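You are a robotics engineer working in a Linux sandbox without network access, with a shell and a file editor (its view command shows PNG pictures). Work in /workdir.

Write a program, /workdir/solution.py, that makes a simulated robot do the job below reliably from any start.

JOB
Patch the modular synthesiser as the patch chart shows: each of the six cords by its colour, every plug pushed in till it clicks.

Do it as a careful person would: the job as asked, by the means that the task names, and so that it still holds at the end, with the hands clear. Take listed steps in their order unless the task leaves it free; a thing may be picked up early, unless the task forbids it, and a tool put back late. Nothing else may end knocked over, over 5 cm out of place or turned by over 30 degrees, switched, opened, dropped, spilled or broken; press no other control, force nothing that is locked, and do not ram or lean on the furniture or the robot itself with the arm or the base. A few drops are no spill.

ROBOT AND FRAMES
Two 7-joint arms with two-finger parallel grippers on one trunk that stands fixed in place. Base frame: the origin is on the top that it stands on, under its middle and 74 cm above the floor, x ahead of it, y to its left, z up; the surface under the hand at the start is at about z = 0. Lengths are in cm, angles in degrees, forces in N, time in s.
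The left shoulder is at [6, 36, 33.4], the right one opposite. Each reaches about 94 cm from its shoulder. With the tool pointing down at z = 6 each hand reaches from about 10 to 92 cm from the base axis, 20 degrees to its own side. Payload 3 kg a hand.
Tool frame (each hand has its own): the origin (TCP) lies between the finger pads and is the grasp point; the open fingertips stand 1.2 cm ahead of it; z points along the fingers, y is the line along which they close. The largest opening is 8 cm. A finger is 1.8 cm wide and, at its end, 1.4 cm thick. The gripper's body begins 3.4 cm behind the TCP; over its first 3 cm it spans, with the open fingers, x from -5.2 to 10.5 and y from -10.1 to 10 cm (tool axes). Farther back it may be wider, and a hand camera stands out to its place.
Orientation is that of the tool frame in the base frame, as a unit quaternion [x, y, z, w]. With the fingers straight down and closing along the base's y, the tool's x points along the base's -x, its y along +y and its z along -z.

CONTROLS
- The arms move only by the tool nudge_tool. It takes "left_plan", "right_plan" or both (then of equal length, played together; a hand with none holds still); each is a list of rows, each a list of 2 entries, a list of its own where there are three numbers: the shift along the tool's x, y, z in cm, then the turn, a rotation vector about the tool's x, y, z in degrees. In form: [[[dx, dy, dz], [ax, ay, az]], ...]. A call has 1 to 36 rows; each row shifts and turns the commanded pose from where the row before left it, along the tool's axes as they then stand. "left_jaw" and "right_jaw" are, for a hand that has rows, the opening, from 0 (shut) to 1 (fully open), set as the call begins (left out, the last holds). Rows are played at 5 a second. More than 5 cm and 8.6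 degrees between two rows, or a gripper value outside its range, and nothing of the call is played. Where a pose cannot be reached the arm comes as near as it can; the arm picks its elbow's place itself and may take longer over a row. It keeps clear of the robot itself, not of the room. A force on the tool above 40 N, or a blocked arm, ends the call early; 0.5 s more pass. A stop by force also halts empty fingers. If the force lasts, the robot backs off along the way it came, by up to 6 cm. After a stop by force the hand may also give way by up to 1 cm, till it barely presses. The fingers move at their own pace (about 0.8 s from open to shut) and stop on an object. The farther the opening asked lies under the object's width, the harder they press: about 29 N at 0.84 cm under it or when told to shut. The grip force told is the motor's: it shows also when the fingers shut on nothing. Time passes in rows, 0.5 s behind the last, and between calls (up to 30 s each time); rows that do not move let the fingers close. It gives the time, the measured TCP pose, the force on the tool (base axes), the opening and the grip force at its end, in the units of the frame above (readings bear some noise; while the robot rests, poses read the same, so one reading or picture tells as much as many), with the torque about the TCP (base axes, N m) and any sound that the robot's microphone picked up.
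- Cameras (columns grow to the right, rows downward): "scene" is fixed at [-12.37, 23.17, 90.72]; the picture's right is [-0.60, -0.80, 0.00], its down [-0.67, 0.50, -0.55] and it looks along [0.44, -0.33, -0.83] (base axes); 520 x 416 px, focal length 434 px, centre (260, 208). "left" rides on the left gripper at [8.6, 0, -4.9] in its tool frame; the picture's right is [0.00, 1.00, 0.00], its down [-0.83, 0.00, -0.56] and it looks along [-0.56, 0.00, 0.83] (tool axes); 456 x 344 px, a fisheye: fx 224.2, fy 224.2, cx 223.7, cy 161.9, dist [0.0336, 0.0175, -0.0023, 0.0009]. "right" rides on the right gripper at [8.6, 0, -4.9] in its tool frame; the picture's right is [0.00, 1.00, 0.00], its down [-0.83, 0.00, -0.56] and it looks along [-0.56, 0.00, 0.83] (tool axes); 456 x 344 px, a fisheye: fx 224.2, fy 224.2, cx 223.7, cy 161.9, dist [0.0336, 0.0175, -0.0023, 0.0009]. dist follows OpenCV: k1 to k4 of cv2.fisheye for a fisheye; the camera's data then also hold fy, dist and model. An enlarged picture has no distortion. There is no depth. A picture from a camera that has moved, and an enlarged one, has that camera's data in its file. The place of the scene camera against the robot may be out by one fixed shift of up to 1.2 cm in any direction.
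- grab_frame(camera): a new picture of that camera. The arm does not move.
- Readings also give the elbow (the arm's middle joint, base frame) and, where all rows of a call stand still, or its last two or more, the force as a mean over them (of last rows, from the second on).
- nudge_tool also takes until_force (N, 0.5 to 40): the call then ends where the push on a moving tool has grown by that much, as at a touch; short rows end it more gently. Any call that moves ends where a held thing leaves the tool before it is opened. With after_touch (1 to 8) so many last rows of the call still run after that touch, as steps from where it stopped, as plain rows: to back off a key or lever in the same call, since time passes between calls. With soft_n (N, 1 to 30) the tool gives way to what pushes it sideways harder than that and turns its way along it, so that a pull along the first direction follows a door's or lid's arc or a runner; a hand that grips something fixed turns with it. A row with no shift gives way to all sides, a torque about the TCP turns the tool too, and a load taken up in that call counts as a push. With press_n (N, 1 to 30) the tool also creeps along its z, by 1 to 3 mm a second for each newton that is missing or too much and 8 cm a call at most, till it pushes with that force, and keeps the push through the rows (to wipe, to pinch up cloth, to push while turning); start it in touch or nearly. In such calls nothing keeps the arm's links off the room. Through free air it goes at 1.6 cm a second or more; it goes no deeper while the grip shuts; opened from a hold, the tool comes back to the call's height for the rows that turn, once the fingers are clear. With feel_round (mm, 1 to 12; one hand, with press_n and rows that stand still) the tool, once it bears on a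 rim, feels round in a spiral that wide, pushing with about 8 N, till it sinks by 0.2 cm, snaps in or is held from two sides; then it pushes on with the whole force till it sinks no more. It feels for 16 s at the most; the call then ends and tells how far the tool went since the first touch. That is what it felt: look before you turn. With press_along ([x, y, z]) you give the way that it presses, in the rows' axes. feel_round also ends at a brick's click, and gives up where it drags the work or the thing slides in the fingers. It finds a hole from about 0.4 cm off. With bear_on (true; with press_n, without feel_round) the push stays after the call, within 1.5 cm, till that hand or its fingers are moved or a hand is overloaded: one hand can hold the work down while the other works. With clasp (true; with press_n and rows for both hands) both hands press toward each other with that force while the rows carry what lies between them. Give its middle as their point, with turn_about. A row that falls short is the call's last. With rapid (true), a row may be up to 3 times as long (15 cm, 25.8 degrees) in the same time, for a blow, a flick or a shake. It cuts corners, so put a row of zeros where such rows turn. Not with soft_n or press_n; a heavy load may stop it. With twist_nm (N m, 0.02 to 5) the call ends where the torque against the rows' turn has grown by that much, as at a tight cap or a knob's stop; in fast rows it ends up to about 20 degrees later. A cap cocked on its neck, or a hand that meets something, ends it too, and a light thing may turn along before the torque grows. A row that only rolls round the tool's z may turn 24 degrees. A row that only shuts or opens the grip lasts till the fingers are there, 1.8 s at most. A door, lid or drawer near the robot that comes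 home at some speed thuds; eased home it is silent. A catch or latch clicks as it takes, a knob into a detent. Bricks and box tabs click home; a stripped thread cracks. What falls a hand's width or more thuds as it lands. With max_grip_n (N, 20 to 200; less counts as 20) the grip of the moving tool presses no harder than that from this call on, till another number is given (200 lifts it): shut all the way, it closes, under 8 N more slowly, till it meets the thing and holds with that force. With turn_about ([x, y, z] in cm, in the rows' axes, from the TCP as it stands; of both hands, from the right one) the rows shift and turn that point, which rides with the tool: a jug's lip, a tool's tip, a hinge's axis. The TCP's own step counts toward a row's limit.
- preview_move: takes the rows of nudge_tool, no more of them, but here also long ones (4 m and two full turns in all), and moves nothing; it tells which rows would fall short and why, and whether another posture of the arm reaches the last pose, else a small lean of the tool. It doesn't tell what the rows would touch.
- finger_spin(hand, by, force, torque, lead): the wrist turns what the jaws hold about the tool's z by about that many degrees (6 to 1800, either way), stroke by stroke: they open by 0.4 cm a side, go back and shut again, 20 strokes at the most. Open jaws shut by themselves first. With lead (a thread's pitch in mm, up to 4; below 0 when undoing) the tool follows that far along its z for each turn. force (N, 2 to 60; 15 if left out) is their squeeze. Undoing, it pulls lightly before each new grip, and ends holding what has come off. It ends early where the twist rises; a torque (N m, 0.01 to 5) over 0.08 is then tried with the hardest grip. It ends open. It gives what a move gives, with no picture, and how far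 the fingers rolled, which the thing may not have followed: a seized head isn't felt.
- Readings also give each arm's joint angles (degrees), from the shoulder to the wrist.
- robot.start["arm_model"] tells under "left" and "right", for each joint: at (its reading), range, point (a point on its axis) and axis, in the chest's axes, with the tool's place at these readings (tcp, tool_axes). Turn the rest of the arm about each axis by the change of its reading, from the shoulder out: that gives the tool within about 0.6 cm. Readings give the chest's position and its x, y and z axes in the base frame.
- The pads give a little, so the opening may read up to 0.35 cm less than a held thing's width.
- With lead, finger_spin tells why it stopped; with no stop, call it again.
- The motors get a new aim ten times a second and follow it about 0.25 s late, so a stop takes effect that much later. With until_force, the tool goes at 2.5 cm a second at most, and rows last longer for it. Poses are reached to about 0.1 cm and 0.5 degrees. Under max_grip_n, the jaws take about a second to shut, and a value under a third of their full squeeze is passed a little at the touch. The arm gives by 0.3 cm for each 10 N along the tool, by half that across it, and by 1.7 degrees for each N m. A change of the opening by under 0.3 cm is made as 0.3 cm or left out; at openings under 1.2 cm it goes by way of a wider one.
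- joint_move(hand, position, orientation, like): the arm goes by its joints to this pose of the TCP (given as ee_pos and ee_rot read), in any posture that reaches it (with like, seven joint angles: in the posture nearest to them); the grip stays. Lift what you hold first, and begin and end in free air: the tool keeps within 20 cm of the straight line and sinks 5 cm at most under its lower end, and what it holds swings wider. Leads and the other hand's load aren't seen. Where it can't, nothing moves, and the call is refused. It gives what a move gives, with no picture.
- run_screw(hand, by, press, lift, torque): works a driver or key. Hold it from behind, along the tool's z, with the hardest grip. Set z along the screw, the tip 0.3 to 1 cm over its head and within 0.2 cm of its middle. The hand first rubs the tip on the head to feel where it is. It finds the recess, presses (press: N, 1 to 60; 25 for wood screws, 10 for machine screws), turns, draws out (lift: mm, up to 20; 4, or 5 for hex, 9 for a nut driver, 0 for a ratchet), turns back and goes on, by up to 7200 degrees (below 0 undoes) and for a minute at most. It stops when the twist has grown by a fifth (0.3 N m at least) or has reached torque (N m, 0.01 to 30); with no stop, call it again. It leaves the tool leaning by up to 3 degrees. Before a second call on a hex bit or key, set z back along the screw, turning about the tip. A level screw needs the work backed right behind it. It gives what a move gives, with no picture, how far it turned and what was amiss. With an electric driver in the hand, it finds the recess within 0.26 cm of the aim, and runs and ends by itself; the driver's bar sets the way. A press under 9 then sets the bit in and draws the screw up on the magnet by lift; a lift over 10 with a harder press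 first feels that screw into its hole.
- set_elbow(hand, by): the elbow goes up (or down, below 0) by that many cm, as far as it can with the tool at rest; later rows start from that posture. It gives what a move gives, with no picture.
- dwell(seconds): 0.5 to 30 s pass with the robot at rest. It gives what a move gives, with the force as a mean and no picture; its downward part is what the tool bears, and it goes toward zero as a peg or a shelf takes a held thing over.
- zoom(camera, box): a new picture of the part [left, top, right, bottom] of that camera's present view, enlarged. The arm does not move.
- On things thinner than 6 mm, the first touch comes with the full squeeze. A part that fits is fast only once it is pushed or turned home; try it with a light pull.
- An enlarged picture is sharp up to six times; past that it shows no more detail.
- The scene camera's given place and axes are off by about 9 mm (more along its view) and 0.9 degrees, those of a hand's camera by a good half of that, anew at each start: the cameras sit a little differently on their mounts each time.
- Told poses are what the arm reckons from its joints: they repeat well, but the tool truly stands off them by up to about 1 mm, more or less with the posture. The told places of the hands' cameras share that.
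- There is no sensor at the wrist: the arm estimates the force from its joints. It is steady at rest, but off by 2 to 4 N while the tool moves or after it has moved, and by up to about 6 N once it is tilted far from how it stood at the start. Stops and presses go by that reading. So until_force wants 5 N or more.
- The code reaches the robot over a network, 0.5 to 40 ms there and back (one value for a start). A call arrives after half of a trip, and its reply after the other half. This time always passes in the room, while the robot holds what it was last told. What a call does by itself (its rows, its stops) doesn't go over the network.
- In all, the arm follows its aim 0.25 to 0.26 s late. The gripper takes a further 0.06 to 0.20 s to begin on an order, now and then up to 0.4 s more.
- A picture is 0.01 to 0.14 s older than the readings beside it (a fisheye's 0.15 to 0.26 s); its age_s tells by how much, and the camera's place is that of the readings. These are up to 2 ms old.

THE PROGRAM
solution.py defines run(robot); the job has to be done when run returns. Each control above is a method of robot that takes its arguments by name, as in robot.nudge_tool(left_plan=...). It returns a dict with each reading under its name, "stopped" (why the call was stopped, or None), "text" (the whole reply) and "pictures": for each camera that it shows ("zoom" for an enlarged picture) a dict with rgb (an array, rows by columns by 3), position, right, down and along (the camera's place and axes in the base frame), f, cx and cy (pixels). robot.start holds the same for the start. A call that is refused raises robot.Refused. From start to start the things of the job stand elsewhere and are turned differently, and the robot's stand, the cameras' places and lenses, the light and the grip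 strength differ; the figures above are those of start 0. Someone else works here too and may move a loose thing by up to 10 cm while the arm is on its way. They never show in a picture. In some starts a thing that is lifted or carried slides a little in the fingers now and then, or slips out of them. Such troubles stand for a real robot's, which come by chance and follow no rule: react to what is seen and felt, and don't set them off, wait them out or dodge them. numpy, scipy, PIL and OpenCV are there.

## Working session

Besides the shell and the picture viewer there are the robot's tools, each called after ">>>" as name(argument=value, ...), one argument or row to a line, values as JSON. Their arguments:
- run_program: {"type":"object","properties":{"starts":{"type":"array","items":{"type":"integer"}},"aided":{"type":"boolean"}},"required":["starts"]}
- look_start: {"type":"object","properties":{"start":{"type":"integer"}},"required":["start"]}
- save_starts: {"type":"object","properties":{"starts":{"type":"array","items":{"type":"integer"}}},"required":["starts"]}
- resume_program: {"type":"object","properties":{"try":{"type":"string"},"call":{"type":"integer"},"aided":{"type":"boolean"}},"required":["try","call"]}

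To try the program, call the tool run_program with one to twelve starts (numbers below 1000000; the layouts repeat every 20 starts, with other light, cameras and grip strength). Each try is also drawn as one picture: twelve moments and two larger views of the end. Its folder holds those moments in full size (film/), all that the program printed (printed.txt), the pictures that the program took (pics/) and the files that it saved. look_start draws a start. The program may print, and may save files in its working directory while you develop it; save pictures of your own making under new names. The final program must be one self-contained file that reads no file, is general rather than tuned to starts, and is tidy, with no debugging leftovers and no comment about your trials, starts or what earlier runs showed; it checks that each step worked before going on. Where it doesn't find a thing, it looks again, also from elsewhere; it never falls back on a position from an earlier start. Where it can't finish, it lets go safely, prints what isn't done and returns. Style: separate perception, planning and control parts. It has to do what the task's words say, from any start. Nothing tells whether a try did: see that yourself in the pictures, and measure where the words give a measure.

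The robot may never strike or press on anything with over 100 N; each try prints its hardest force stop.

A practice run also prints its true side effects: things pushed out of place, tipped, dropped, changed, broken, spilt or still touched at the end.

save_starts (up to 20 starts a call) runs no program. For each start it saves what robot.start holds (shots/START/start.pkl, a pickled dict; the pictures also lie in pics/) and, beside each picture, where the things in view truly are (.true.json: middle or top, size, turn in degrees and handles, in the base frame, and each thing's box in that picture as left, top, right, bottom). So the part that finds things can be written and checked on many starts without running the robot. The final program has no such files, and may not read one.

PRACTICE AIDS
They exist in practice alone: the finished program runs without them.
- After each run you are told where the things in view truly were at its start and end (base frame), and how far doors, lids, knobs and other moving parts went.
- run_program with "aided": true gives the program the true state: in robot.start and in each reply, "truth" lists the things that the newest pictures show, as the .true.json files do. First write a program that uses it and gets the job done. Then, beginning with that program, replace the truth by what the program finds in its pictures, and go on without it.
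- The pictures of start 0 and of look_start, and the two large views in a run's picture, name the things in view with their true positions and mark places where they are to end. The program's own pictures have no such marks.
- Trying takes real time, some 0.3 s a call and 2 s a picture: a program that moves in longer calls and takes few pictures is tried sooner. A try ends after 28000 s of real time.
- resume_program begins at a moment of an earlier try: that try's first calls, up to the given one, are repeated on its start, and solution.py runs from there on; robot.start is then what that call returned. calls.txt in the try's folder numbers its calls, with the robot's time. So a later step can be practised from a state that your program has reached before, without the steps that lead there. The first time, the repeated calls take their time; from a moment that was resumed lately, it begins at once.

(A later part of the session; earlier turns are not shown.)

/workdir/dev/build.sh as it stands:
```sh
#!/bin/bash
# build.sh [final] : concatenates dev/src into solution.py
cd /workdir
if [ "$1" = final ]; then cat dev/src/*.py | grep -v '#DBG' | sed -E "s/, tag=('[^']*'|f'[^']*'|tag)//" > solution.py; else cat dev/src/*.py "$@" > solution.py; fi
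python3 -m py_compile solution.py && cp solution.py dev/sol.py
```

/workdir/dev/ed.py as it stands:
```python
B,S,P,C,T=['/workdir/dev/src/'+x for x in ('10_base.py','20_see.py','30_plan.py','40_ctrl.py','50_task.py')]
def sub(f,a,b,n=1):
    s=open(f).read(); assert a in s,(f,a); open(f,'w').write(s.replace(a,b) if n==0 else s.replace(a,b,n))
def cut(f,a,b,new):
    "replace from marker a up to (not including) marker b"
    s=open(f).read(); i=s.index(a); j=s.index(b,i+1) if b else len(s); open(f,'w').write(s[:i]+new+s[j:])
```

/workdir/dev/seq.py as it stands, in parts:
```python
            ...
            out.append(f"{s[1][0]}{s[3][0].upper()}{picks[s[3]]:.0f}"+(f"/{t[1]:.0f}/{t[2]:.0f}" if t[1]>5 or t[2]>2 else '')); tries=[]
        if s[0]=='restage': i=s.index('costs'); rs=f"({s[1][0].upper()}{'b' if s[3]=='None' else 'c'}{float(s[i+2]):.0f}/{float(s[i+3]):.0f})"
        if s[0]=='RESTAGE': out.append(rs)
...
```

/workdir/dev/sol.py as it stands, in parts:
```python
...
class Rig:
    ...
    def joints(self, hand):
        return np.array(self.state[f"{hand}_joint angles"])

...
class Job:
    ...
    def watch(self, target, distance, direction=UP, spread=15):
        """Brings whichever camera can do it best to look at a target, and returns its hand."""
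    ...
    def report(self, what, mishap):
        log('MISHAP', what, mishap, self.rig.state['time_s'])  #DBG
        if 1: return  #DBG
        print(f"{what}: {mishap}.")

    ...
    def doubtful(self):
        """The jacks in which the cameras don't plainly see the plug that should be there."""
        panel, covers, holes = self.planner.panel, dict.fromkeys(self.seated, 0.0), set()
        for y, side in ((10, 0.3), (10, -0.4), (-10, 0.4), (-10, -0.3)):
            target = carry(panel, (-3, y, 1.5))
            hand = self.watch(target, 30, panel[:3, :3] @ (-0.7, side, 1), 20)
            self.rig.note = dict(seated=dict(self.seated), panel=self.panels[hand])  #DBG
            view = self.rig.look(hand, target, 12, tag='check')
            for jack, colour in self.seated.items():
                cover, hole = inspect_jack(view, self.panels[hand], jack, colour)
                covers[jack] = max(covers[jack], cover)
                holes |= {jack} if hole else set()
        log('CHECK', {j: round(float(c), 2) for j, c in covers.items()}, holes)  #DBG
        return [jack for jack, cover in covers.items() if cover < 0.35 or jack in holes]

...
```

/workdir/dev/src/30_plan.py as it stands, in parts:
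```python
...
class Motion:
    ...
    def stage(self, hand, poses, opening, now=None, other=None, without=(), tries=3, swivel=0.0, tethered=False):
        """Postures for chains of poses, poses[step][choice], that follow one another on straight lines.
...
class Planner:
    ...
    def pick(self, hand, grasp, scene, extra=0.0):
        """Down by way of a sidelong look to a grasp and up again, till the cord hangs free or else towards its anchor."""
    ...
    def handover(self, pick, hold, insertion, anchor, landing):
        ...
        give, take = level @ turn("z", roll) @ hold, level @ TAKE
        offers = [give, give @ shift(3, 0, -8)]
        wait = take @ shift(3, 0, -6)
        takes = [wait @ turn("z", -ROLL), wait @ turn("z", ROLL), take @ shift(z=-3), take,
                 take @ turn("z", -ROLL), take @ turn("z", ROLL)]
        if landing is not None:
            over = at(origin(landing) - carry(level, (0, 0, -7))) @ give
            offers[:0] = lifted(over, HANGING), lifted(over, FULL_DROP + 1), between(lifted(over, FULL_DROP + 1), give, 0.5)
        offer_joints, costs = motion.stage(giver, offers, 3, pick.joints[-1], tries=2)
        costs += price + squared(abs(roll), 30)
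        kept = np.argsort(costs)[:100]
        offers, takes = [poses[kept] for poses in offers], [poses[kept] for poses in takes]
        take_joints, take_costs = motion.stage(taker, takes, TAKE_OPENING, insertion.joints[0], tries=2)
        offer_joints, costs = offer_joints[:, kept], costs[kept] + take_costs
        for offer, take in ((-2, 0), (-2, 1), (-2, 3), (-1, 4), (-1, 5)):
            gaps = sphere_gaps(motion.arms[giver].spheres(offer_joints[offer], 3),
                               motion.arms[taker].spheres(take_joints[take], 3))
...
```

```bash
cd /workdir/dev; cat > x.py <<'EOF'
from ed import *
sub(T,'''            hand = self.watch(target, 30, panel[:3, :3] @ (-0.7, side, 1), 20)
''','''            try:
                hand = self.watch(target, 30, panel[:3, :3] @ (-0.7, side, 1), 20)
            except Mishap as mishap:
                self.report("Looking at the patch", mishap)
                continue
''')
sub(P,'''motion.stage(giver, offers, 3, pick.joints[-1], tries=2)''','''motion.stage(giver, offers, 3, pick.joints[-1], tries=2, tethered=landing is None)''')
sub('/workdir/dev/seq.py','''{'b' if s[3]=='None' else 'c'}''','''{s[2][0]+re.sub('[a-z]','',s[2]).replace('0','',s[2][-2].isalpha())}''')
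EOF
python3 x.py; ./build.sh; cd ../tmp/m; (timeout 280 python3 ../../dev/t2.py 0 1 3 6 > a.txt 2>&1 &) ; timeout 280 python3 ../../dev/t2.py 0 7 14 18 > b.txt 2>&1; sleep 20; cat a.txt b.txt | tail -30
```

```text
1 -16.0 (rc0:6) r1/0/12 (rb0:7) (rb0:8) r3/0/7 | (rb0:2) r1/0/13 (rb0:5) r3/1/6 | (rc0:3) r0/0/3 r1/0/3 | (rb0:4) r1/0/5 r2/0/6 | (rb1:1) r0/0/2 r1/1/6 | r4/0/11 (rb0:1) r1/6/9 | [] sim 1416 cpu 47
3 -19.0 (rc0:1) r0/0/5 r1/0/3 | (rb0:2) r0/0/2 r2/0/4 | (lb1:2) l0/0/4 [nfwftra] (lb0:2) l0/0/4 r1/0/2 | r1/0/4 r3/0/5 | r1/0/3 r2/0/4 | r2/0/4 r1/0/3 | [] sim 1232 cpu 42
7 -6.0 (lc0:8) l1/2/4 r1/0/3 | (lb0:4) r2/0/5 r1/0/3 | (rb2:3) r1/1/6 r1/0/3 | r2/1/4 r1/0/3 | (rb0:3) r0/0/3 r1/0/3 | r2/0/5 r3/0/4 | [] sim 1220 cpu 33
14 12.0 (lb2:5) l2/0/7 l2/0/4 | (rb0:4) r1/0/5 l2/0/4 | (lc0:6) l2/0/10 l4/0/5 | (rb0:4) l1/2/13 l4/0/6 | l2/0/5 l2/1/5 | r2/0/4 l1/0/4 | [] sim 1247 cpu 42
18 -5.0 (rc0:9) r3/0/6 r1/0/3 | (lb0:4) r1/0/3 r1/0/4 | (rb1:3) r2/0/4 r1/2/5 | (rs0:5) l2/0/3 r1/0/4 | r2/0/4 r1/0/4 | r2/0/5 l2/0/5 | [] sim 1230 cpu 32
```

```bash
cd /workdir/tmp/m; sleep 20; cat a.txt | tail; ls /workdir/runs | tail -3; df -h /workdir | tail -1
```

```text
1 -16.0 (rc0:6) r1/0/12 (rb0:7) (rb0:8) r3/0/7 | (rb0:2) r1/0/13 (rb0:5) r3/1/6 | (rc0:3) r0/0/3 r1/0/3 | (rb0:4) r1/0/5 r2/0/6 | (rb1:1) r0/0/2 r1/1/6 | r4/0/11 (rb0:1) r1/6/9 | [] sim 1416 cpu 47
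3 -19.0 (rc0:1) r0/0/5 r1/0/3 | (rb0:2) r0/0/2 r2/0/4 | (lb1:2) l0/0/4 [nfwftra] (lb0:2) l0/0/4 r1/0/2 | r1/0/4 r3/0/5 | r1/0/3 r2/0/4 | r2/0/4 r1/0/3 | [] sim 1232 cpu 42
6 -5.0 (rc1:8) r2/0/12 l4/1/6 | (lb0:6) r2/0/12 (rb0:4) r4/0/5 | (rb0:4) r1/0/3 r1/2/5 | (rb0:6) l2/0/4 r1/0/3 | (rb0:2) r1/0/3 r1/0/4 | r2/0/5 r2/0/4 | [] sim 1293 cpu 41
024_start71
024_start74
024_start78
/dev/vda        252G  5.8G   76G   8% /
```

>>> run_program(
  starts=[81,85,86,90,92,93,94,95,96,97,98,99],
  aided=true,
)

```text
start 81: the program ran to its end; ended at 2980 s after 1573 calls; force stops 1, the hardest at 42 N; side effects: none; picture: runs/025_start81/film.png
truly, at the start (base frame, cm): red patch cord middle [13.0, 7.8, 0.2]; red patch plug middle [14.6, -3.1, 0.6], turned -161.0 degrees; red patch plug middle [18.4, -1.8, 0.6], turned -161.0 degrees; yellow patch cord middle [30.2, 20.1, 0.2]; yellow patch plug middle [25.4, 10.2, 0.6], turned -16.0 degrees; yellow patch plug middle [29.2, 9.1, 0.6], turned -16.0 degrees; blue patch cord middle [37.8, 16.8, 0.2]; blue patch plug middle [39.1, 5.9, 0.6], turned -162.0 degrees; blue patch plug middle [42.9, 7.1, 0.6], turned 17.0 degrees; green patch cord middle [9.2, -57.5, 0.2]; green patch plug middle [10.2, -46.5, 0.6], turned -16.0 degrees; green patch plug middle [14.0, -47.6, 0.6], turned 165.0 degrees; orange patch cord middle [28.8, -52.3, 0.2]; orange patch plug middle [22.9, -43.0, 0.6], turned 22.0 degrees; orange patch plug middle [26.6, -41.5, 0.6], turned 22.0 degrees; purple patch cord middle [39.1, -56.3, 0.2]
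truly, at the end (base frame, cm): red patch cord middle [33.8, -1.9, 8.3]; red patch plug middle [27.3, 1.7, 6.2], turned 42.0 degrees; red patch plug middle [27.3, -5.1, 6.2], turned -143.0 degrees; yellow patch cord middle [24.4, -4.5, 7.4]; yellow patch plug middle [23.5, -1.7, 6.2], turned -72.0 degrees; yellow patch plug middle [27.3, -11.9, 6.2], turned 31.0 degrees; blue patch cord middle [26.4, -16.1, 8.8]; blue patch plug middle [23.5, -27.2, 6.2], turned 179.0 degrees; blue patch plug middle [23.5, -6.8, 6.2], turned -159.0 degrees; green patch cord middle [27.2, -26.8, 8.6]; green patch plug middle [27.3, -25.5, 6.2], turned -27.0 degrees; green patch plug middle [27.3, -22.1, 6.2], turned -139.0 degrees; orange patch cord middle [27.4, -28.3, 9.6]; orange patch plug middle [27.3, -32.3, 6.2], turned 85.0 degrees; orange patch plug middle [27.3, -28.9, 6.2], turned 159.0 degrees; purple patch cord middle [30.4, 40.3, 2.3]
Not patched: purple

start 85: the program ran to its end; ended at 1628 s after 859 calls; force stops 0; side effects: none; picture: runs/025_start85/film.png
truly, at the start (base frame, cm): red patch cord middle [19.0, 19.0, 0.2]; red patch plug middle [18.2, 8.0, 0.6], turned -173.0 degrees; red patch plug middle [22.1, 8.5, 0.6], turned -174.0 degrees; yellow patch cord middle [26.5, 20.5, 0.2]; yellow patch plug middle [26.0, 9.6, 0.6], turned 8.0 degrees; yellow patch plug middle [29.9, 10.1, 0.6], turned 7.0 degrees; blue patch cord middle [46.2, 23.8, 0.2]; blue patch plug middle [46.6, 12.8, 0.6], turned -167.0 degrees; blue patch plug middle [50.6, 13.7, 0.6], turned 12.0 degrees; green patch cord middle [21.2, -52.5, 0.2]; green patch plug middle [12.8, -45.4, 0.6], turned 39.0 degrees; green patch plug middle [15.9, -42.8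, 0.6], turned -140.0 degrees; orange patch cord middle [26.8, -55.0, 0.4]; orange patch plug middle [29.7, -44.4, 0.6], turned 157.0 degrees; orange patch plug middle [33.3, -46.0, 0.6], turned 155.0 degrees; purple patch cord middle [39.9, -59.6, 0.2]
truly, at the end (base frame, cm): red patch cord middle [37.7, -2.8, 8.2]; red patch plug middle [32.3, 1.7, 6.2], turned -142.0 degrees; red patch plug middle [32.3, -5.1, 6.2], turned -47.0 degrees; yellow patch cord middle [36.3, -4.0, 9.2]; yellow patch plug middle [28.5, -1.7, 6.2], turned -165.0 degrees; yellow patch plug middle [32.3, -11.9, 6.2], turned -75.0 degrees; blue patch cord middle [33.4, -16.4, 11.8]; blue patch plug middle [28.5, -6.8, 6.2], turned -138.0 degrees; blue patch plug middle [28.5, -27.2, 6.2], turned 11.0 degrees; green patch cord middle [35.7, -28.3, 8.4]; green patch plug middle [32.3, -25.5, 6.2], turned 132.0 degrees; green patch plug middle [32.3, -22.1, 6.2], turned 26.0 degrees; orange patch cord middle [36.0, -35.9, 9.1]; orange patch plug middle [32.3, -28.9, 6.2], turned -1.0 degrees; orange patch plug middle [32.3, -32.3, 6.2], turned -45.0 degrees; purple patch cord middle [32.5, -23.8, 11.1]
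All six cords are patched.

start 86: the program ran to its end; ended at 3525 s after 1796 calls; force stops 1, the hardest at 56 N; side effects: none; picture: runs/025_start86/film.png
truly, at the start (base frame, cm): red patch cord middle [23.0, 30.1, 0.2]; red patch plug middle [22.2, 19.2, 0.6], turned -173.0 degrees; red patch plug middle [26.1, 19.6, 0.6], turned -174.0 degrees; yellow patch cord middle [34.2, 30.5, 0.2]; yellow patch plug middle [30.5, 20.4, 0.6], turned -15.0 degrees; yellow patch plug middle [34.2, 19.3, 0.6], turned 172.0 degrees; blue patch cord middle [38.8, 33.1, 0.4]; blue patch plug middle [43.1, 22.9, 0.6], turned 28.0 degrees; blue patch plug middle [46.0, 25.1, 0.6], turned 32.0 degrees; green patch cord middle [22.5, -36.0, 0.2]; green patch plug middle [19.9, -25.3, 0.6], turned 3.0 degrees; green patch plug middle [23.9, -25.1, 0.6], turned -176.0 degrees; orange patch cord middle [31.1, -45.6, 0.2]; orange patch plug middle [28.0, -35.1, 0.6], turned 6.0 degrees; orange patch plug middle [32.0, -34.6, 0.6], turned 6.0 degrees; purple patch cord middle [44.3, -49.2, 0.2]
truly, at the end (base frame, cm): red patch cord middle [38.2, 7.7, 7.8]; red patch plug middle [32.3, 11.7, 6.2], turned 119.0 degrees; red patch plug middle [32.3, 4.9, 6.2], turned -173.0 degrees; yellow patch cord middle [35.4, 7.2, 9.0]; yellow patch plug middle [28.5, 8.3, 6.2], turned -158.0 degrees; yellow patch plug middle [32.3, -1.9, 6.2], turned -62.0 degrees; blue patch cord middle [33.4, -6.1, 8.3]; blue patch plug middle [28.5, 3.2, 6.2], turned -145.0 degrees; blue patch plug middle [28.5, -17.2, 6.2], turned -105.0 degrees; green patch cord middle [35.2, -16.3, 8.0]; green patch plug middle [32.3, -12.1, 6.2], turned -177.0 degrees; green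 patch plug middle [32.3, -15.5, 6.3], turned -65.0 degrees; orange patch cord middle [36.7, -19.5, 7.6]; orange patch plug middle [32.3, -22.3, 6.2], turned -71.0 degrees; orange patch plug middle [32.3, -18.9, 6.2], turned 150.0 degrees; purple patch cord middle [31.5, -15.5, 9.7]
Not patched: purple

start 90: the program ran to its end; ended at 3362 s after 1627 calls; force stops 0; side effects: none; picture: runs/025_start90/film.png
truly, at the start (base frame, cm): red patch cord middle [5.4, 16.9, 0.2]; red patch plug middle [8.2, 6.3, 0.6], turned -154.0 degrees; red patch plug middle [11.8, 8.0, 0.6], turned -155.0 degrees; yellow patch cord middle [33.4, 21.9, 0.2]; yellow patch plug middle [30.8, 11.3, 0.6], turned -4.0 degrees; yellow patch plug middle [34.8, 11.0, 0.6], turned -4.0 degrees; blue patch cord middle [47.1, 17.1, 0.2]; blue patch plug middle [46.4, 6.1, 0.6], turned -173.0 degrees; blue patch plug middle [50.4, 6.6, 0.6], turned 7.0 degrees; green patch cord middle [20.0, -51.8, 0.2]; green patch plug middle [22.0, -41.0, 0.6], turned -21.0 degrees; green patch plug middle [25.8, -42.4, 0.6], turned 159.0 degrees; orange patch cord middle [32.1, -55.4, 0.2]; orange patch plug middle [30.0, -44.6, 0.6], turned 0.0 degrees; orange patch plug middle [34.0, -44.5, 0.6], turned 1.0 degrees; purple patch cord middle [41.5, -52.9, 0.2]
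truly, at the end (base frame, cm): red patch cord middle [31.6, 2.9, 6.7]; red patch plug middle [32.3, -5.1, 6.2], turned -180.0 degrees; red patch plug middle [32.3, 1.6, 6.2], turned -52.0 degrees; yellow patch cord middle [35.0, -3.2, 7.6]; yellow patch plug middle [28.5, -1.7, 6.2], turned -59.0 degrees; yellow patch plug middle [32.3, -11.9, 6.2], turned -79.0 degrees; blue patch cord middle [27.0, -16.9, 7.1]; blue patch plug middle [28.5, -27.2, 6.2], turned -167.0 degrees; blue patch plug middle [28.5, -6.8, 6.2], turned 166.0 degrees; green patch cord middle [38.2, -25.3, 7.6]; green patch plug middle [32.3, -25.5, 6.2], turned 2.0 degrees; green patch plug middle [32.3, -22.1, 6.2], turned -58.0 degrees; orange patch cord middle [33.6, -37.0, 10.0]; orange patch plug middle [32.3, -28.9, 6.2], turned -15.0 degrees; orange patch plug middle [32.3, -32.3, 6.2], turned -57.0 degrees; purple patch cord middle [36.1, -24.5, 8.0]
Not patched: purple

start 92: the program ran to its end; ended at 1634 s after 856 calls; force stops 0; side effects: none; picture: runs/025_start92/film.png
truly, at the start (base frame, cm): red patch cord middle [10.7, 10.3, 0.2]; red patch plug middle [12.5, -0.6, 0.6], turned -160.0 degrees; red patch plug middle [16.2, 0.8, 0.6], turned -160.0 degrees; yellow patch cord middle [26.1, 20.7, 0.2]; yellow patch plug middle [24.8, 9.8, 0.6], turned 3.0 degrees; yellow patch plug middle [28.8, 10.0, 0.6], turned 3.0 degrees; blue patch cord middle [38.6, 26.4, 0.2]; blue patch plug middle [35.6, 15.8, 0.6], turned 175.0 degrees; blue patch plug middle [39.6, 15.5, 0.6], turned -6.0 degrees; green patch cord middle [20.8, -53.3, 0.2]; green patch plug middle [20.5, -42.3, 0.6], turned -10.0 degrees; green patch plug middle [24.5, -42.9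, 0.6], turned 171.0 degrees; orange patch cord middle [32.1, -58.0, 0.2]; orange patch plug middle [29.7, -47.2, 0.6], turned 2.0 degrees; orange patch plug middle [33.7, -47.1, 0.6], turned 2.0 degrees; purple patch cord middle [49.7, -48.3, 0.2]
truly, at the end (base frame, cm): red patch cord middle [37.3, 1.8, 8.7]; red patch plug middle [32.3, -5.1, 6.2], turned 63.0 degrees; red patch plug middle [32.3, 1.7, 6.2], turned -176.0 degrees; yellow patch cord middle [36.7, -4.1, 9.5]; yellow patch plug middle [28.5, -1.7, 6.2], turned -153.0 degrees; yellow patch plug middle [32.3, -11.9, 6.2], turned -124.0 degrees; blue patch cord middle [34.1, -16.4, 10.3]; blue patch plug middle [28.5, -6.8, 6.2], turned -152.0 degrees; blue patch plug middle [28.5, -27.2, 6.2], turned -111.0 degrees; green patch cord middle [36.3, -22.2, 8.2]; green patch plug middle [32.3, -25.5, 6.2], turned -45.0 degrees; green patch plug middle [32.3, -22.1, 6.2], turned -178.0 degrees; orange patch cord middle [36.5, -35.4, 8.9]; orange patch plug middle [32.3, -28.9, 6.2], turned 17.0 degrees; orange patch plug middle [32.3, -32.3, 6.2], turned -24.0 degrees; purple patch cord middle [32.1, -23.5, 10.6]
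All six cords are patched.

start 93: the program ran to its end; ended at 1931 s after 964 calls; force stops 0; side effects: none; picture: runs/025_start93/film.png
truly, at the start (base frame, cm): red patch cord middle [8.9, 17.1, 0.2]; red patch plug middle [9.4, 6.2, 0.6], turned -167.0 degrees; red patch plug middle [13.3, 7.0, 0.6], turned -167.0 degrees; yellow patch cord middle [35.0, 17.9, 0.2]; yellow patch plug middle [29.0, 7.9, 0.6], turned -21.0 degrees; yellow patch plug middle [33.3, 7.8, 0.6], turned -25.0 degrees; blue patch cord middle [37.4, 21.8, 0.4]; blue patch plug middle [38.6, 10.5, 0.6], turned 2.0 degrees; blue patch plug middle [42.8, 12.5, 0.6], turned 14.0 degrees; green patch cord middle [18.5, -52.5, 0.2]; green patch plug middle [18.3, -41.5, 0.6], turned -10.0 degrees; green patch plug middle [22.3, -42.1, 0.6], turned 171.0 degrees; orange patch cord middle [27.8, -53.6, 0.2]; orange patch plug middle [27.0, -42.6, 0.6], turned -7.0 degrees; orange patch plug middle [31.0, -43.0, 0.6], turned -7.0 degrees; purple patch cord middle [39.8, -52.1, 0.2]
truly, at the end (base frame, cm): red patch cord middle [29.1, 2.0, 6.4]; red patch plug middle [32.3, 1.7, 6.2], turned 79.0 degrees; red patch plug middle [32.3, -5.1, 6.2], turned -67.0 degrees; yellow patch cord middle [31.2, -4.7, 8.8]; yellow patch plug middle [32.3, -11.9, 6.2], turned -130.0 degrees; yellow patch plug middle [28.5, -1.7, 6.2], turned -84.0 degrees; blue patch cord middle [32.2, -15.8, 9.3]; blue patch plug middle [28.5, -6.8, 6.2], turned 40.0 degrees; blue patch plug middle [28.5, -27.2, 6.2], turned 40.0 degrees; green patch cord middle [38.3, -24.4, 7.6]; green patch plug middle [32.3, -25.5, 6.2], turned -18.0 degrees; green patch plug middle [32.3, -22.1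, 6.2], turned -48.0 degrees; orange patch cord middle [36.9, -28.1, 8.4]; orange patch plug middle [32.3, -28.9, 6.2], turned -13.0 degrees; orange patch plug middle [32.3, -32.3, 6.2], turned 6.0 degrees; purple patch cord middle [32.7, -23.5, 10.8]
All six cords are patched.

start 94: the program ran to its end; ended at 1705 s after 888 calls; force stops 0; side effects: none; picture: runs/025_start94/film.png
truly, at the start (base frame, cm): red patch cord middle [20.7, 52.2, 0.2]; red patch plug middle [19.5, 41.3, 0.6], turned -176.0 degrees; red patch plug middle [23.5, 41.6, 0.6], turned -176.0 degrees; yellow patch cord middle [28.6, 51.7, 0.2]; yellow patch plug middle [27.4, 40.7, 0.6], turned 4.0 degrees; yellow patch plug middle [31.4, 41.0, 0.6], turned 4.0 degrees; blue patch cord middle [39.2, 54.0, 0.2]; blue patch plug middle [37.5, 43.2, 0.6], turned -178.0 degrees; blue patch plug middle [41.5, 43.2, 0.6], turned 1.0 degrees; green patch cord middle [6.2, -17.0, 0.2]; green patch plug middle [9.7, -6.4, 0.6], turned -29.0 degrees; green patch plug middle [13.1, -8.6, 0.6], turned 161.0 degrees; orange patch cord middle [25.2, -13.0, 0.5]; orange patch plug middle [19.9, -7.4, 0.6], turned -165.0 degrees; orange patch plug middle [15.4, -5.5, 0.8], turned -78.0 degrees; purple patch cord middle [57.3, -23.7, 0.2]
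truly, at the end (base frame, cm): red patch cord middle [32.0, 30.7, 8.8]; red patch plug middle [32.3, 31.7, 6.2], turned 171.0 degrees; red patch plug middle [32.3, 24.9, 6.2], turned 5.0 degrees; yellow patch cord middle [35.7, 25.4, 9.8]; yellow patch plug middle [32.3, 18.1, 6.2], turned 160.0 degrees; yellow patch plug middle [28.5, 28.3, 6.2], turned -125.0 degrees; blue patch cord middle [34.3, 12.8, 10.5]; blue patch plug middle [28.5, 23.2, 6.2], turned 177.0 degrees; blue patch plug middle [28.5, 2.8, 6.2], turned 168.0 degrees; green patch cord middle [36.6, 1.7, 8.3]; green patch plug middle [32.3, 7.9, 6.2], turned -56.0 degrees; green patch plug middle [32.3, 4.5, 6.2], turned -60.0 degrees; orange patch cord middle [36.4, -5.5, 9.8]; orange patch plug middle [32.3, 1.1, 6.2], turned -13.0 degrees; orange patch plug middle [32.3, -2.3, 6.2], turned -23.0 degrees; purple patch cord middle [33.5, 6.0, 11.5]
All six cords are patched.

start 95: the program ran to its end; ended at 1632 s after 848 calls; force stops 0; side effects: none; picture: runs/025_start95/film.png
truly, at the start (base frame, cm): red patch cord middle [17.5, 20.6, 0.2]; red patch plug middle [11.6, 11.3, 0.6], turned 158.0 degrees; red patch plug middle [15.3, 9.8, 0.6], turned 158.0 degrees; yellow patch cord middle [31.6, 29.0, 0.2]; yellow patch plug middle [30.6, 18.1, 0.6], turned 5.0 degrees; yellow patch plug middle [34.6, 18.4, 0.6], turned 4.0 degrees; blue patch cord middle [50.5, 23.0, 0.2]; blue patch plug middle [42.7, 15.2, 0.6], turned 146.0 degrees; blue patch plug middle [46.0, 12.9, 0.6], turned -35.0 degrees; green patch cord middle [28.1, -52.2, 0.2]; green patch plug middle [21.9, -43.1, 0.6], turned 23.0 degrees; green patch plug middle [25.5, -41.5, 0.6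], turned 24.0 degrees; orange patch cord middle [23.8, -40.3, 0.4]; orange patch plug middle [19.9, -30.7, 0.6], turned -155.0 degrees; orange patch plug middle [23.5, -29.1, 0.6], turned 24.0 degrees; purple patch cord middle [44.2, -52.1, 0.2]
truly, at the end (base frame, cm): red patch cord middle [38.3, 3.8, 7.4]; red patch plug middle [32.3, -0.1, 6.2], turned 145.0 degrees; red patch plug middle [32.3, 6.7, 6.2], turned -154.0 degrees; yellow patch cord middle [36.0, -1.0, 8.4]; yellow patch plug middle [32.3, -6.9, 6.2], turned 178.0 degrees; yellow patch plug middle [28.5, 3.3, 6.2], turned -161.0 degrees; blue patch cord middle [33.9, -11.1, 9.8]; blue patch plug middle [28.5, -1.8, 6.2], turned -140.0 degrees; blue patch plug middle [28.5, -22.2, 6.2], turned -105.0 degrees; green patch cord middle [38.1, -20.5, 9.8]; green patch plug middle [32.3, -20.5, 6.2], turned -55.0 degrees; green patch plug middle [32.3, -17.1, 6.2], turned -162.0 degrees; orange patch cord middle [35.9, -24.8, 9.5]; orange patch plug middle [32.3, -27.3, 6.2], turned -64.0 degrees; orange patch plug middle [32.3, -23.9, 6.2], turned 178.0 degrees; purple patch cord middle [32.6, -18.7, 11.5]
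All six cords are patched.

start 96: the program ran to its end; ended at 1536 s after 811 calls; force stops 0; side effects: none; picture: runs/025_start96/film.png
truly, at the start (base frame, cm): red patch cord middle [13.2, 15.7, 0.2]; red patch plug middle [9.0, 5.6, 0.6], turned 168.0 degrees; red patch plug middle [12.9, 4.7, 0.6], turned 168.0 degrees; yellow patch cord middle [22.8, 8.6, 0.2]; yellow patch plug middle [20.0, -1.8, 0.6], turned -9.0 degrees; yellow patch plug middle [23.9, -2.4, 0.6], turned -10.0 degrees; blue patch cord middle [46.9, 21.0, 0.2]; blue patch plug middle [40.2, 12.2, 0.6], turned 153.0 degrees; blue patch plug middle [43.7, 10.4, 0.6], turned -27.0 degrees; green patch cord middle [22.7, -55.8, 0.2]; green patch plug middle [20.1, -45.2, 0.6], turned 3.0 degrees; green patch plug middle [24.1, -44.9, 0.6], turned -177.0 degrees; orange patch cord middle [32.7, -59.5, 0.2]; orange patch plug middle [30.0, -48.8, 0.6], turned 3.0 degrees; orange patch plug middle [34.0, -48.6, 0.6], turned 4.0 degrees; purple patch cord middle [48.7, -54.8, 0.2]
truly, at the end (base frame, cm): red patch cord middle [38.3, -0.7, 7.4]; red patch plug middle [32.3, -5.1, 6.2], turned 144.0 degrees; red patch plug middle [32.3, 1.7, 6.2], turned -135.0 degrees; yellow patch cord middle [36.3, -6.6, 8.2]; yellow patch plug middle [32.3, -11.9, 6.2], turned 139.0 degrees; yellow patch plug middle [28.5, -1.7, 6.2], turned -155.0 degrees; blue patch cord middle [33.9, -16.1, 9.8]; blue patch plug middle [28.5, -6.8, 6.2], turned -146.0 degrees; blue patch plug middle [28.5, -27.2, 6.2], turned -96.0 degrees; green patch cord middle [37.8, -24.5, 8.2]; green patch plug middle [32.3, -22.1, 6.2], turned -2.0 degrees; green patch plug middle [32.3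, -25.5, 6.2], turned 4.0 degrees; orange patch cord middle [36.4, -35.5, 8.8]; orange patch plug middle [32.3, -28.9, 6.2], turned 8.0 degrees; orange patch plug middle [32.3, -32.3, 6.2], turned -48.0 degrees; purple patch cord middle [32.8, -23.6, 9.4]
All six cords are patched.

start 97: the program ran to its end; ended at 1887 s after 964 calls; force stops 0; side effects: none; picture: runs/025_start97/film.png
truly, at the start (base frame, cm): red patch cord middle [9.6, 16.7, 0.2]; red patch plug middle [9.6, 5.7, 0.6], turned -169.0 degrees; red patch plug middle [13.5, 6.4, 0.6], turned -170.0 degrees; yellow patch cord middle [24.4, 19.8, 0.2]; yellow patch plug middle [25.7, 8.9, 0.6], turned 17.0 degrees; yellow patch plug middle [29.5, 10.0, 0.6], turned 16.0 degrees; blue patch cord middle [39.0, 24.0, 0.2]; blue patch plug middle [41.8, 13.4, 0.6], turned -154.0 degrees; blue patch plug middle [45.4, 15.1, 0.6], turned 25.0 degrees; green patch cord middle [20.6, -51.5, 0.2]; green patch plug middle [17.2, -41.0, 0.6], turned 7.0 degrees; green patch plug middle [21.2, -40.5, 0.6], turned -172.0 degrees; orange patch cord middle [33.5, -59.2, 0.2]; orange patch plug middle [30.5, -48.6, 0.6], turned 5.0 degrees; orange patch plug middle [34.4, -48.2, 0.6], turned 5.0 degrees; purple patch cord middle [48.9, -49.7, 0.2]
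truly, at the end (base frame, cm): red patch cord middle [36.3, 1.9, 8.0]; red patch plug middle [32.3, -5.1, 6.2], turned 25.0 degrees; red patch plug middle [32.3, 1.7, 6.2], turned -59.0 degrees; yellow patch cord middle [33.2, -1.9, 10.0]; yellow patch plug middle [28.5, -1.7, 6.2], turned -62.0 degrees; yellow patch plug middle [32.3, -11.9, 6.2], turned 28.0 degrees; blue patch cord middle [34.1, -16.1, 10.5]; blue patch plug middle [28.5, -6.8, 6.2], turned -161.0 degrees; blue patch plug middle [28.5, -27.2, 6.2], turned -124.0 degrees; green patch cord middle [37.7, -23.9, 9.3]; green patch plug middle [32.3, -25.5, 6.2], turned -57.0 degrees; green patch plug middle [32.3, -22.1, 6.2], turned 61.0 degrees; orange patch cord middle [35.0, -36.4, 9.6]; orange patch plug middle [32.3, -28.9, 6.2], turned 21.0 degrees; orange patch plug middle [32.3, -32.3, 6.2], turned -45.0 degrees; purple patch cord middle [32.4, -24.2, 10.9]
All six cords are patched.

start 98: the program ran to its end; ended at 1977 s after 972 calls; force stops 1, the hardest at 64 N; side effects: none; picture: runs/025_start98/film.png
truly, at the start (base frame, cm): red patch cord middle [22.7, 19.8, 0.2]; red patch plug middle [15.7, 11.4, 0.6], turned 151.0 degrees; red patch plug middle [19.1, 9.4, 0.6], turned 150.0 degrees; yellow patch cord middle [31.2, 29.1, 0.2]; yellow patch plug middle [28.0, 18.6, 0.6], turned -6.0 degrees; yellow patch plug middle [32.0, 18.1, 0.6], turned -7.0 degrees; blue patch cord middle [47.2, 33.6, 0.2]; blue patch plug middle [41.1, 24.5, 0.6], turned 157.0 degrees; blue patch plug middle [44.7, 22.9, 0.6], turned -24.0 degrees; green patch cord middle [23.6, -47.5, 0.2]; green patch plug middle [17.4, -38.4, 0.6], turned 24.0 degrees; green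 patch plug middle [21.0, -36.8, 0.6], turned -155.0 degrees; orange patch cord middle [35.4, -42.3, 0.2]; orange patch plug middle [27.9, -34.3, 0.6], turned 33.0 degrees; orange patch plug middle [31.3, -32.1, 0.6], turned 32.0 degrees; purple patch cord middle [40.2, -47.8, 0.4]
truly, at the end (base frame, cm): red patch cord middle [38.4, 9.8, 9.1]; red patch plug middle [32.3, 4.9, 6.2], turned 50.0 degrees; red patch plug middle [32.3, 11.7, 6.2], turned 56.0 degrees; yellow patch cord middle [36.4, 5.7, 9.6]; yellow patch plug middle [28.5, 8.3, 6.2], turned -136.0 degrees; yellow patch plug middle [32.3, -1.9, 6.2], turned 9.0 degrees; blue patch cord middle [30.1, -7.9, 8.1]; blue patch plug middle [28.5, -17.2, 6.2], turned -177.0 degrees; blue patch plug middle [28.5, 3.2, 6.2], turned 144.0 degrees; green patch cord middle [37.3, -16.3, 8.1]; green patch plug middle [32.3, -15.5, 6.2], turned 79.0 degrees; green patch plug middle [32.3, -12.1, 6.3], turned 141.0 degrees; orange patch cord middle [36.5, -25.2, 8.4]; orange patch plug middle [32.3, -22.3, 6.2], turned -93.0 degrees; orange patch plug middle [32.3, -18.9, 6.2], turned -91.0 degrees; purple patch cord middle [32.8, -12.3, 9.1]
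All six cords are patched.

start 99: the program ran to its end; ended at 2043 s after 1031 calls; force stops 0; side effects: none; picture: runs/025_start99/film.png
truly, at the start (base frame, cm): red patch cord middle [23.6, 35.3, 0.2]; red patch plug middle [18.9, 25.3, 0.6], turned -17.0 degrees; red patch plug middle [22.8, 24.3, 0.6], turned 165.0 degrees; yellow patch cord middle [25.4, 28.6, 0.4]; yellow patch plug middle [25.0, 17.3, 0.6], turned -159.0 degrees; yellow patch plug middle [28.7, 18.8, 0.6], turned -159.0 degrees; blue patch cord middle [46.2, 29.0, 0.2]; blue patch plug middle [41.7, 19.0, 0.6], turned 166.0 degrees; blue patch plug middle [45.6, 18.0, 0.6], turned -14.0 degrees; green patch cord middle [21.4, -37.6, 0.2]; green patch plug middle [16.9, -27.4, 0.6], turned -165.0 degrees; green patch plug middle [20.9, -26.7, 0.6], turned 12.0 degrees; orange patch cord middle [23.7, -47.5, 0.2]; orange patch plug middle [29.4, -38.0, 0.6], turned 145.0 degrees; orange patch plug middle [31.7, -40.1, 0.6], turned -39.0 degrees; purple patch cord middle [53.1, -44.1, 0.2]
truly, at the end (base frame, cm): red patch cord middle [37.5, 10.7, 10.5]; red patch plug middle [32.3, 4.9, 6.2], turned 28.0 degrees; red patch plug middle [32.3, 11.7, 6.2], turned 73.0 degrees; yellow patch cord middle [35.5, 6.6, 11.4]; yellow patch plug middle [28.5, 8.3, 6.2], turned -41.0 degrees; yellow patch plug middle [32.3, -1.9, 6.2], turned 31.0 degrees; blue patch cord middle [32.8, -5.7, 9.3]; blue patch plug middle [28.5, -17.2, 6.2], turned 115.0 degrees; blue patch plug middle [28.5, 3.2, 6.2], turned 90.0 degrees; green patch cord middle [29.0, -17.5, 7.8]; green patch plug middle [32.3, -12.1, 6.3], turned -17.0 degrees; green patch plug middle [32.3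, -15.5, 6.2], turned 130.0 degrees; orange patch cord middle [33.6, -26.5, 8.0]; orange patch plug middle [32.3, -18.9, 6.2], turned -65.0 degrees; orange patch plug middle [32.3, -22.3, 6.2], turned -179.0 degrees; purple patch cord middle [32.7, -13.1, 8.6]
All six cords are patched.
```

```bash
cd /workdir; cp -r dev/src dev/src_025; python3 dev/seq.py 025
```

```text
81 (Rc0/6) gR0/9/0+ (Rb302/3) gR2+ (Rc0/3) oR1+ (Rb3/3) oR3+ (Rc4/9) rR0+ rR1+ yR2+ yR3+ (Rb1/1) bR2+ bR2+ (Rb1/1) pR1+ pR3/0/3 R !tlaws <42N> T T T T T !Gcachtl (Rb552/2) UNP ~pop pR1/2/3+ ~pop T ~thud, thud UNP (Rc1/2) (Rb0/2) ~thud !~ CHECK0.74 pR0/2/3+ (Rb301/3) pR4- !tlhhl UNP ~pop pR1/2/3 !~ !nhcti (Rb301/1) !~ !nhcti pR1/6/0 !~ pR3/6/0 !~ !nhcti CHECK0.57 pR3/2/3 !~ !nhcti pR2/2/3 !~ !nhcti (Rb302/2) !~ pR2/6/0 !~ !nhcti ~thud, thud CHECK0.44
85 (Rc0/2) gR0/6/0+ (Rb1/4) (Rb2/2) gR1+ (Rb3/3) oR1 R+ oR3+ rR1+ rR2+ yR2+ yR1+ (Lb1/1) bR1+ bR3+ pR2+ pR1+ CHECK0.89
86 (Lc302/9) gR4+ UNP ~pop (Rb3/2) gR0/7/0+ (Lb552/3) !~ (Ls551/3) !~ (Lb554/6) !siitw (Lb309/6) !~ (Lb4/1) oR1/7/0+ oR2-+ (Rb4/4) rR3+ (Rb1/1) rR4+ (Rb2/4) yR3+ yR1+ bR1+ bR1+ pR1+ UNP ~pop ~thud pR2 !siitw pR3+ (Rs556/3) !siitw (Ls559/9) !~ (Ls5512/10) !siitw (Rb552/2) !~ (Rb556/2) !~ CHECK0.76 (Lb3011/12) !~ (Lb308/11) !~ UNP ~pop gR2+ (Rb303/2) gR2+ (Lb558/10) !~ (Ls5510/13) !~ (Lb557/12) !~ UNP T T T T T !Gcachtl T T T T T !Gcachtl !Lftcncc (Lc303/3) T T T T T ~thud (Lc303/2) !~ (Lc301/2) !~ (Lc301/5) !~ (Lc301/5) !~ (Lc301/6) !~ (Lc301/8) !~ (Lc301/5) !~ CHECK0.76 (Lc551/6) !~ (Lc301/5) !~ (Lc552/9) !~ (Lb551/1) !~ (Lc301/2) T T T T T !achtl T T T T <56N> !Gctlaws T T T T T !Gcachtl T T !Lftcncc !nhcti !Lftcncc !nhcti !Lftcncc !nhcti CHECK0.78
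90 (Rc1/2) gR0/8/0+ (Rs1/4) !siitw (Rb301/2) gR2+ (Rb0/2) oR0 R+ (Rb2/2) oR2+ (Lb551/8) rR3+ rR3+ (Rb3/2) yR2+ yR1+ (Lb2/1) bR1+ bR3+ pR3+ pR1+ CHECK0.84{'KEYS PITCH'} !Lftcncc UNP ~pop ~pop T rR1+ rR2--- !tpdnc rR1+ CHECK0.73{'KEYS PITCH'} !Lftcncc UNP ~pop T T T T T !Gcachtl T T ~thud !Gctlaws (Lc1/5) !~ (Rc1/2) T T T T T !achtr T T T T T !Gcachtr T T T T T !Gcachtr (Rc1/0) !siitw (Rb301/1) T T T T T !achtr ~thud, thud !Gctraws (Rc1/7) !~ (Rc554/2) !~ (Rc303/7) !~ (Rc3010/2) !~ (Lc553/5) !~ (Lb301/1) T ~thud T (Lb304/1) T T T T T !achtl T ~thud T CHECK0.82
92 (Rc0/2) gR2+ gR2+ (Rb1/2) oR0+ oR1+ (Ls303/2) !tfcos (Lb302/5) rR3+ rR1+ yR2+ yR3+ bR3+ bR1+ (Rb301/1) pR2+ pR1+ CHECK0.82
93 (Rc0/2) gR0/7/0+ (Rb301/2) (Rb1/2) gR1+ (Rb2/2) oR0+ (Rb301/2) oR2+ (Lb301/4) rR3+ rR1+ (Rs1/4) yR1+ yR2+ (Rs1/2) bR1+ (Rs301/0) bR2+ (Rb300/1) pR0+ pR1+ CHECK0.75
94 (Rs302/5) gR2+ gR1+ (Lb1/2) oL0+ oR1+ (Lc1/8) R rL2/7/0+ (Lb1/3) rL2+ (Rb4/3) yL1/7/2+ (Lb301/4) yL4+ bL2+ bL2+ pR1+ pL3+ CHECK0.83
95 (Rc0/3) gR1/6/0+ (Rb1/6) gR1+ (Rc0/2) oR0+ oR3+ (Rb6/2) rR2+ rR3+ yR2+ yR3+ (Lb1/3) bR3+ bR1+ pR2+ pR1+ CHECK0.82
96 (Rc0/4) gR1/5/0+ gR2+ oR4+ oR1+ (Rs305/2) R rR4+ rR3+ (Rc1/1) yR1+ yR2+ bR2+ bR1+ pR1+ pR1+ CHECK0.74
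97 (Rc0/6) gR0+ gR1 !tpko3 (Lb1/11) (Lb1/8) (Rb301/1) gR1+ oR3+ oR1+ (Rc5/4) R rR4+ (Lb1/0) rR1+ yR2+ yR2+ bR1+ bR1+ (Rb301/1) pR4+ pR1+ CHECK0.86
98 (Rc1/7) (Rb1/7) gR2+ gR1+ (Lb3/4) oR1 !siitw oR5 <64N> !siitw (Rb2/2) oR3+ oR2+ (Rb302/3) rR1 ~thud+ (Rb1/0) rR1+ (Rb2/7) yR3+ yR2+ (Rs1/2) bR2+ (Lb1/1) bR2+ pR1+ pR1+ CHECK0.8
99 (Lc305/10) gR3+ gR4 !tpsbi gR2+ (Ls2/5) R ~thud, thud !tlaws !Lftcncc (Rc302/6) oR2/6/0+ oR2+ (Rc304/6) rR4+ UNP ~pop (Lb0/4) ~thud !~ (Lb0/7) rL2+ rR1+ (Rb4/2) yR1+ yR1+ bR1+ (Rb1/0) bR1+ pR2+ pR1+ CHECK0.52
```

```bash
cd /workdir; cat dev/lg.sh; grep -n "CHECK\|UNPLUG\|MISHAP\|RESULT" runs/025_start90/log.txt | cut -c1-170 | sed -n 10,32p
```

```text
#!/bin/bash
# lg.sh RUN START FROM TO [width]
sed -n "$3,$4p" /workdir/runs/$1_start$2/log.txt | grep -vE "^   (plug|rough|plan|  try|restage)|dwell" | sed -E "s/np.float64//g; s/ +/ /g; s/\[ /[/g; s/nudge_tool/N/; s/joint_move/J/; s/stopped.*passed its limit/PASSED/; s/\(the readings.*//; s/([0-9]\.[0-9]{2})[0-9]+/\1/g" | cut -c1-${5:-190}
1009:  RESULT blue OSCILLATOR TRIANGLE left True 1428.8
1085:  RESULT blue FILTER INPUT left True 1529.9
1167:  RESULT purple AMPLIFIER LEVEL left True 1644.1
1244:  RESULT purple ENVELOPE OUT left True 1740.5
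1256:CHECK {'WOBBLE SINE': 1.0, 'FILTER SWEEP': 0.88, 'AMPLIFIER INPUT': 0.94, 'FILTER OUT': 1.0, 'OSCILLATOR PITCH': 0.99, 'KEYS PITCH': 0.96, 'KEYS GATE': 0.91, 'ENVELO
1278:MISHAP Looking for the cord no camera can get there 1814.9
1308:UNPLUG red OSCILLATOR PITCH
1407:  RESULT red KEYS PITCH left True 2001.5
1495:  RESULT red OSCILLATOR PITCH left False 2148.2
1529:  RESULT red OSCILLATOR PITCH left False 2207.0
1563:  RESULT red OSCILLATOR PITCH left False 2280.4
1567:MISHAP The red cord the plug does not click 2286.9
1646:  RESULT red OSCILLATOR PITCH left True 2394.7
1661:CHECK {'WOBBLE SINE': 1.0, 'FILTER SWEEP': 0.78, 'AMPLIFIER INPUT': 0.96, 'FILTER OUT': 0.73, 'KEYS GATE': 0.94, 'ENVELOPE GATE': 1.0, 'OSCILLATOR TRIANGLE': 1.0, 'F
1750:MISHAP Looking for the cord no camera can get there 2644.5
1778:UNPLUG purple ENVELOPE OUT
1804:MISHAP Getting clear a cord holds the left hand back 2732.0
1815:MISHAP Getting clear the left arm was stopped (stopped (left hand): the held thing left the tool; the commanded pose is now the measured one) 2743.8
1844:MISHAP The purple cord it does not lie where it did 2767.8
1885:MISHAP The purple cord a cord holds the right hand back 2843.0
1902:MISHAP Getting clear a cord holds the right hand back 2876.3
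1919:MISHAP Getting clear a cord holds the right hand back 2908.9
1941:MISHAP The purple cord something is in the way of the fingers 2950.7
```

```bash
cd /workdir; sed -n 1,467p dev/src/20_see.py | grep -n "^def \|^class " ; sed -n '/^def inspect_jack/,/^def /p' dev/src/20_see.py
```

```text
8:def told_pose(picture):
12:class View:
40:def sample_pixels(image, pixels):
47:def plane(pose, xs, ys):
53:def chroma(rgb):
59:def likeness(views, points, colours):
73:def find_pattern(views, points, colours, stand, xs, ys):
85:def find_panel(views):
98:def chart_patches():
111:def find_chart(views):
119:def disc(radius, cell):
126:def peak(image):
135:def hole_map(view, points, cell):
148:def align_jacks(view, panel):
159:def find_holes(view, panel, guesses, reach):
175:def hole_misses(view, panel, pixels):
182:def refine_panel(view, panel, jack, taken):
198:def calibrate(views, panel):
221:def refine_chart(view, chart):
237:def read_chart(view, chart):
258:def colour_cast(view, points):
265:def stretch_distance(points, ends):
272:def tint(view, colour):
281:def plug_template():
294:def find_plugs(view, image, points):
314:def find_cord(view, image, points):
328:def find_marks(view, image, points, width):
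340:def look_for_cord(view, colour, points):
349:def cord_under_fingers(view, tool, opening):
356:def inspect_jack(view, panel, jack, colour):
363:def plug_outline(plug, eye):
383:def behind_fingers(points, eye, opening):
389:def visible_outline(view, plug, opening):
395:def match_outline(views, images, plug, spread, opening):
411:def trace_outline(view, image, plug, reach, opening):
434:def fit_plug(views, colour, plug, spread, opening=None, foreign=()):
def inspect_jack(view, panel, jack, colour):
    """How much of the place over a jack has a plug's colour, and whether the jack's hole shows."""
    barrel = np.stack(grid((-0.3, 0.3), (-0.3, 0.3), np.linspace(0.4, 3, 7)), 1)
    cover = np.nan_to_num(view.sample(tint(view, colour), carry(panel, JACKS[jack] + barrel))).mean()
    return cover, np.isfinite(find_holes(view, panel, JACKS[jack][None], 0.25)).all()


def plug_outline(plug, eye):
```

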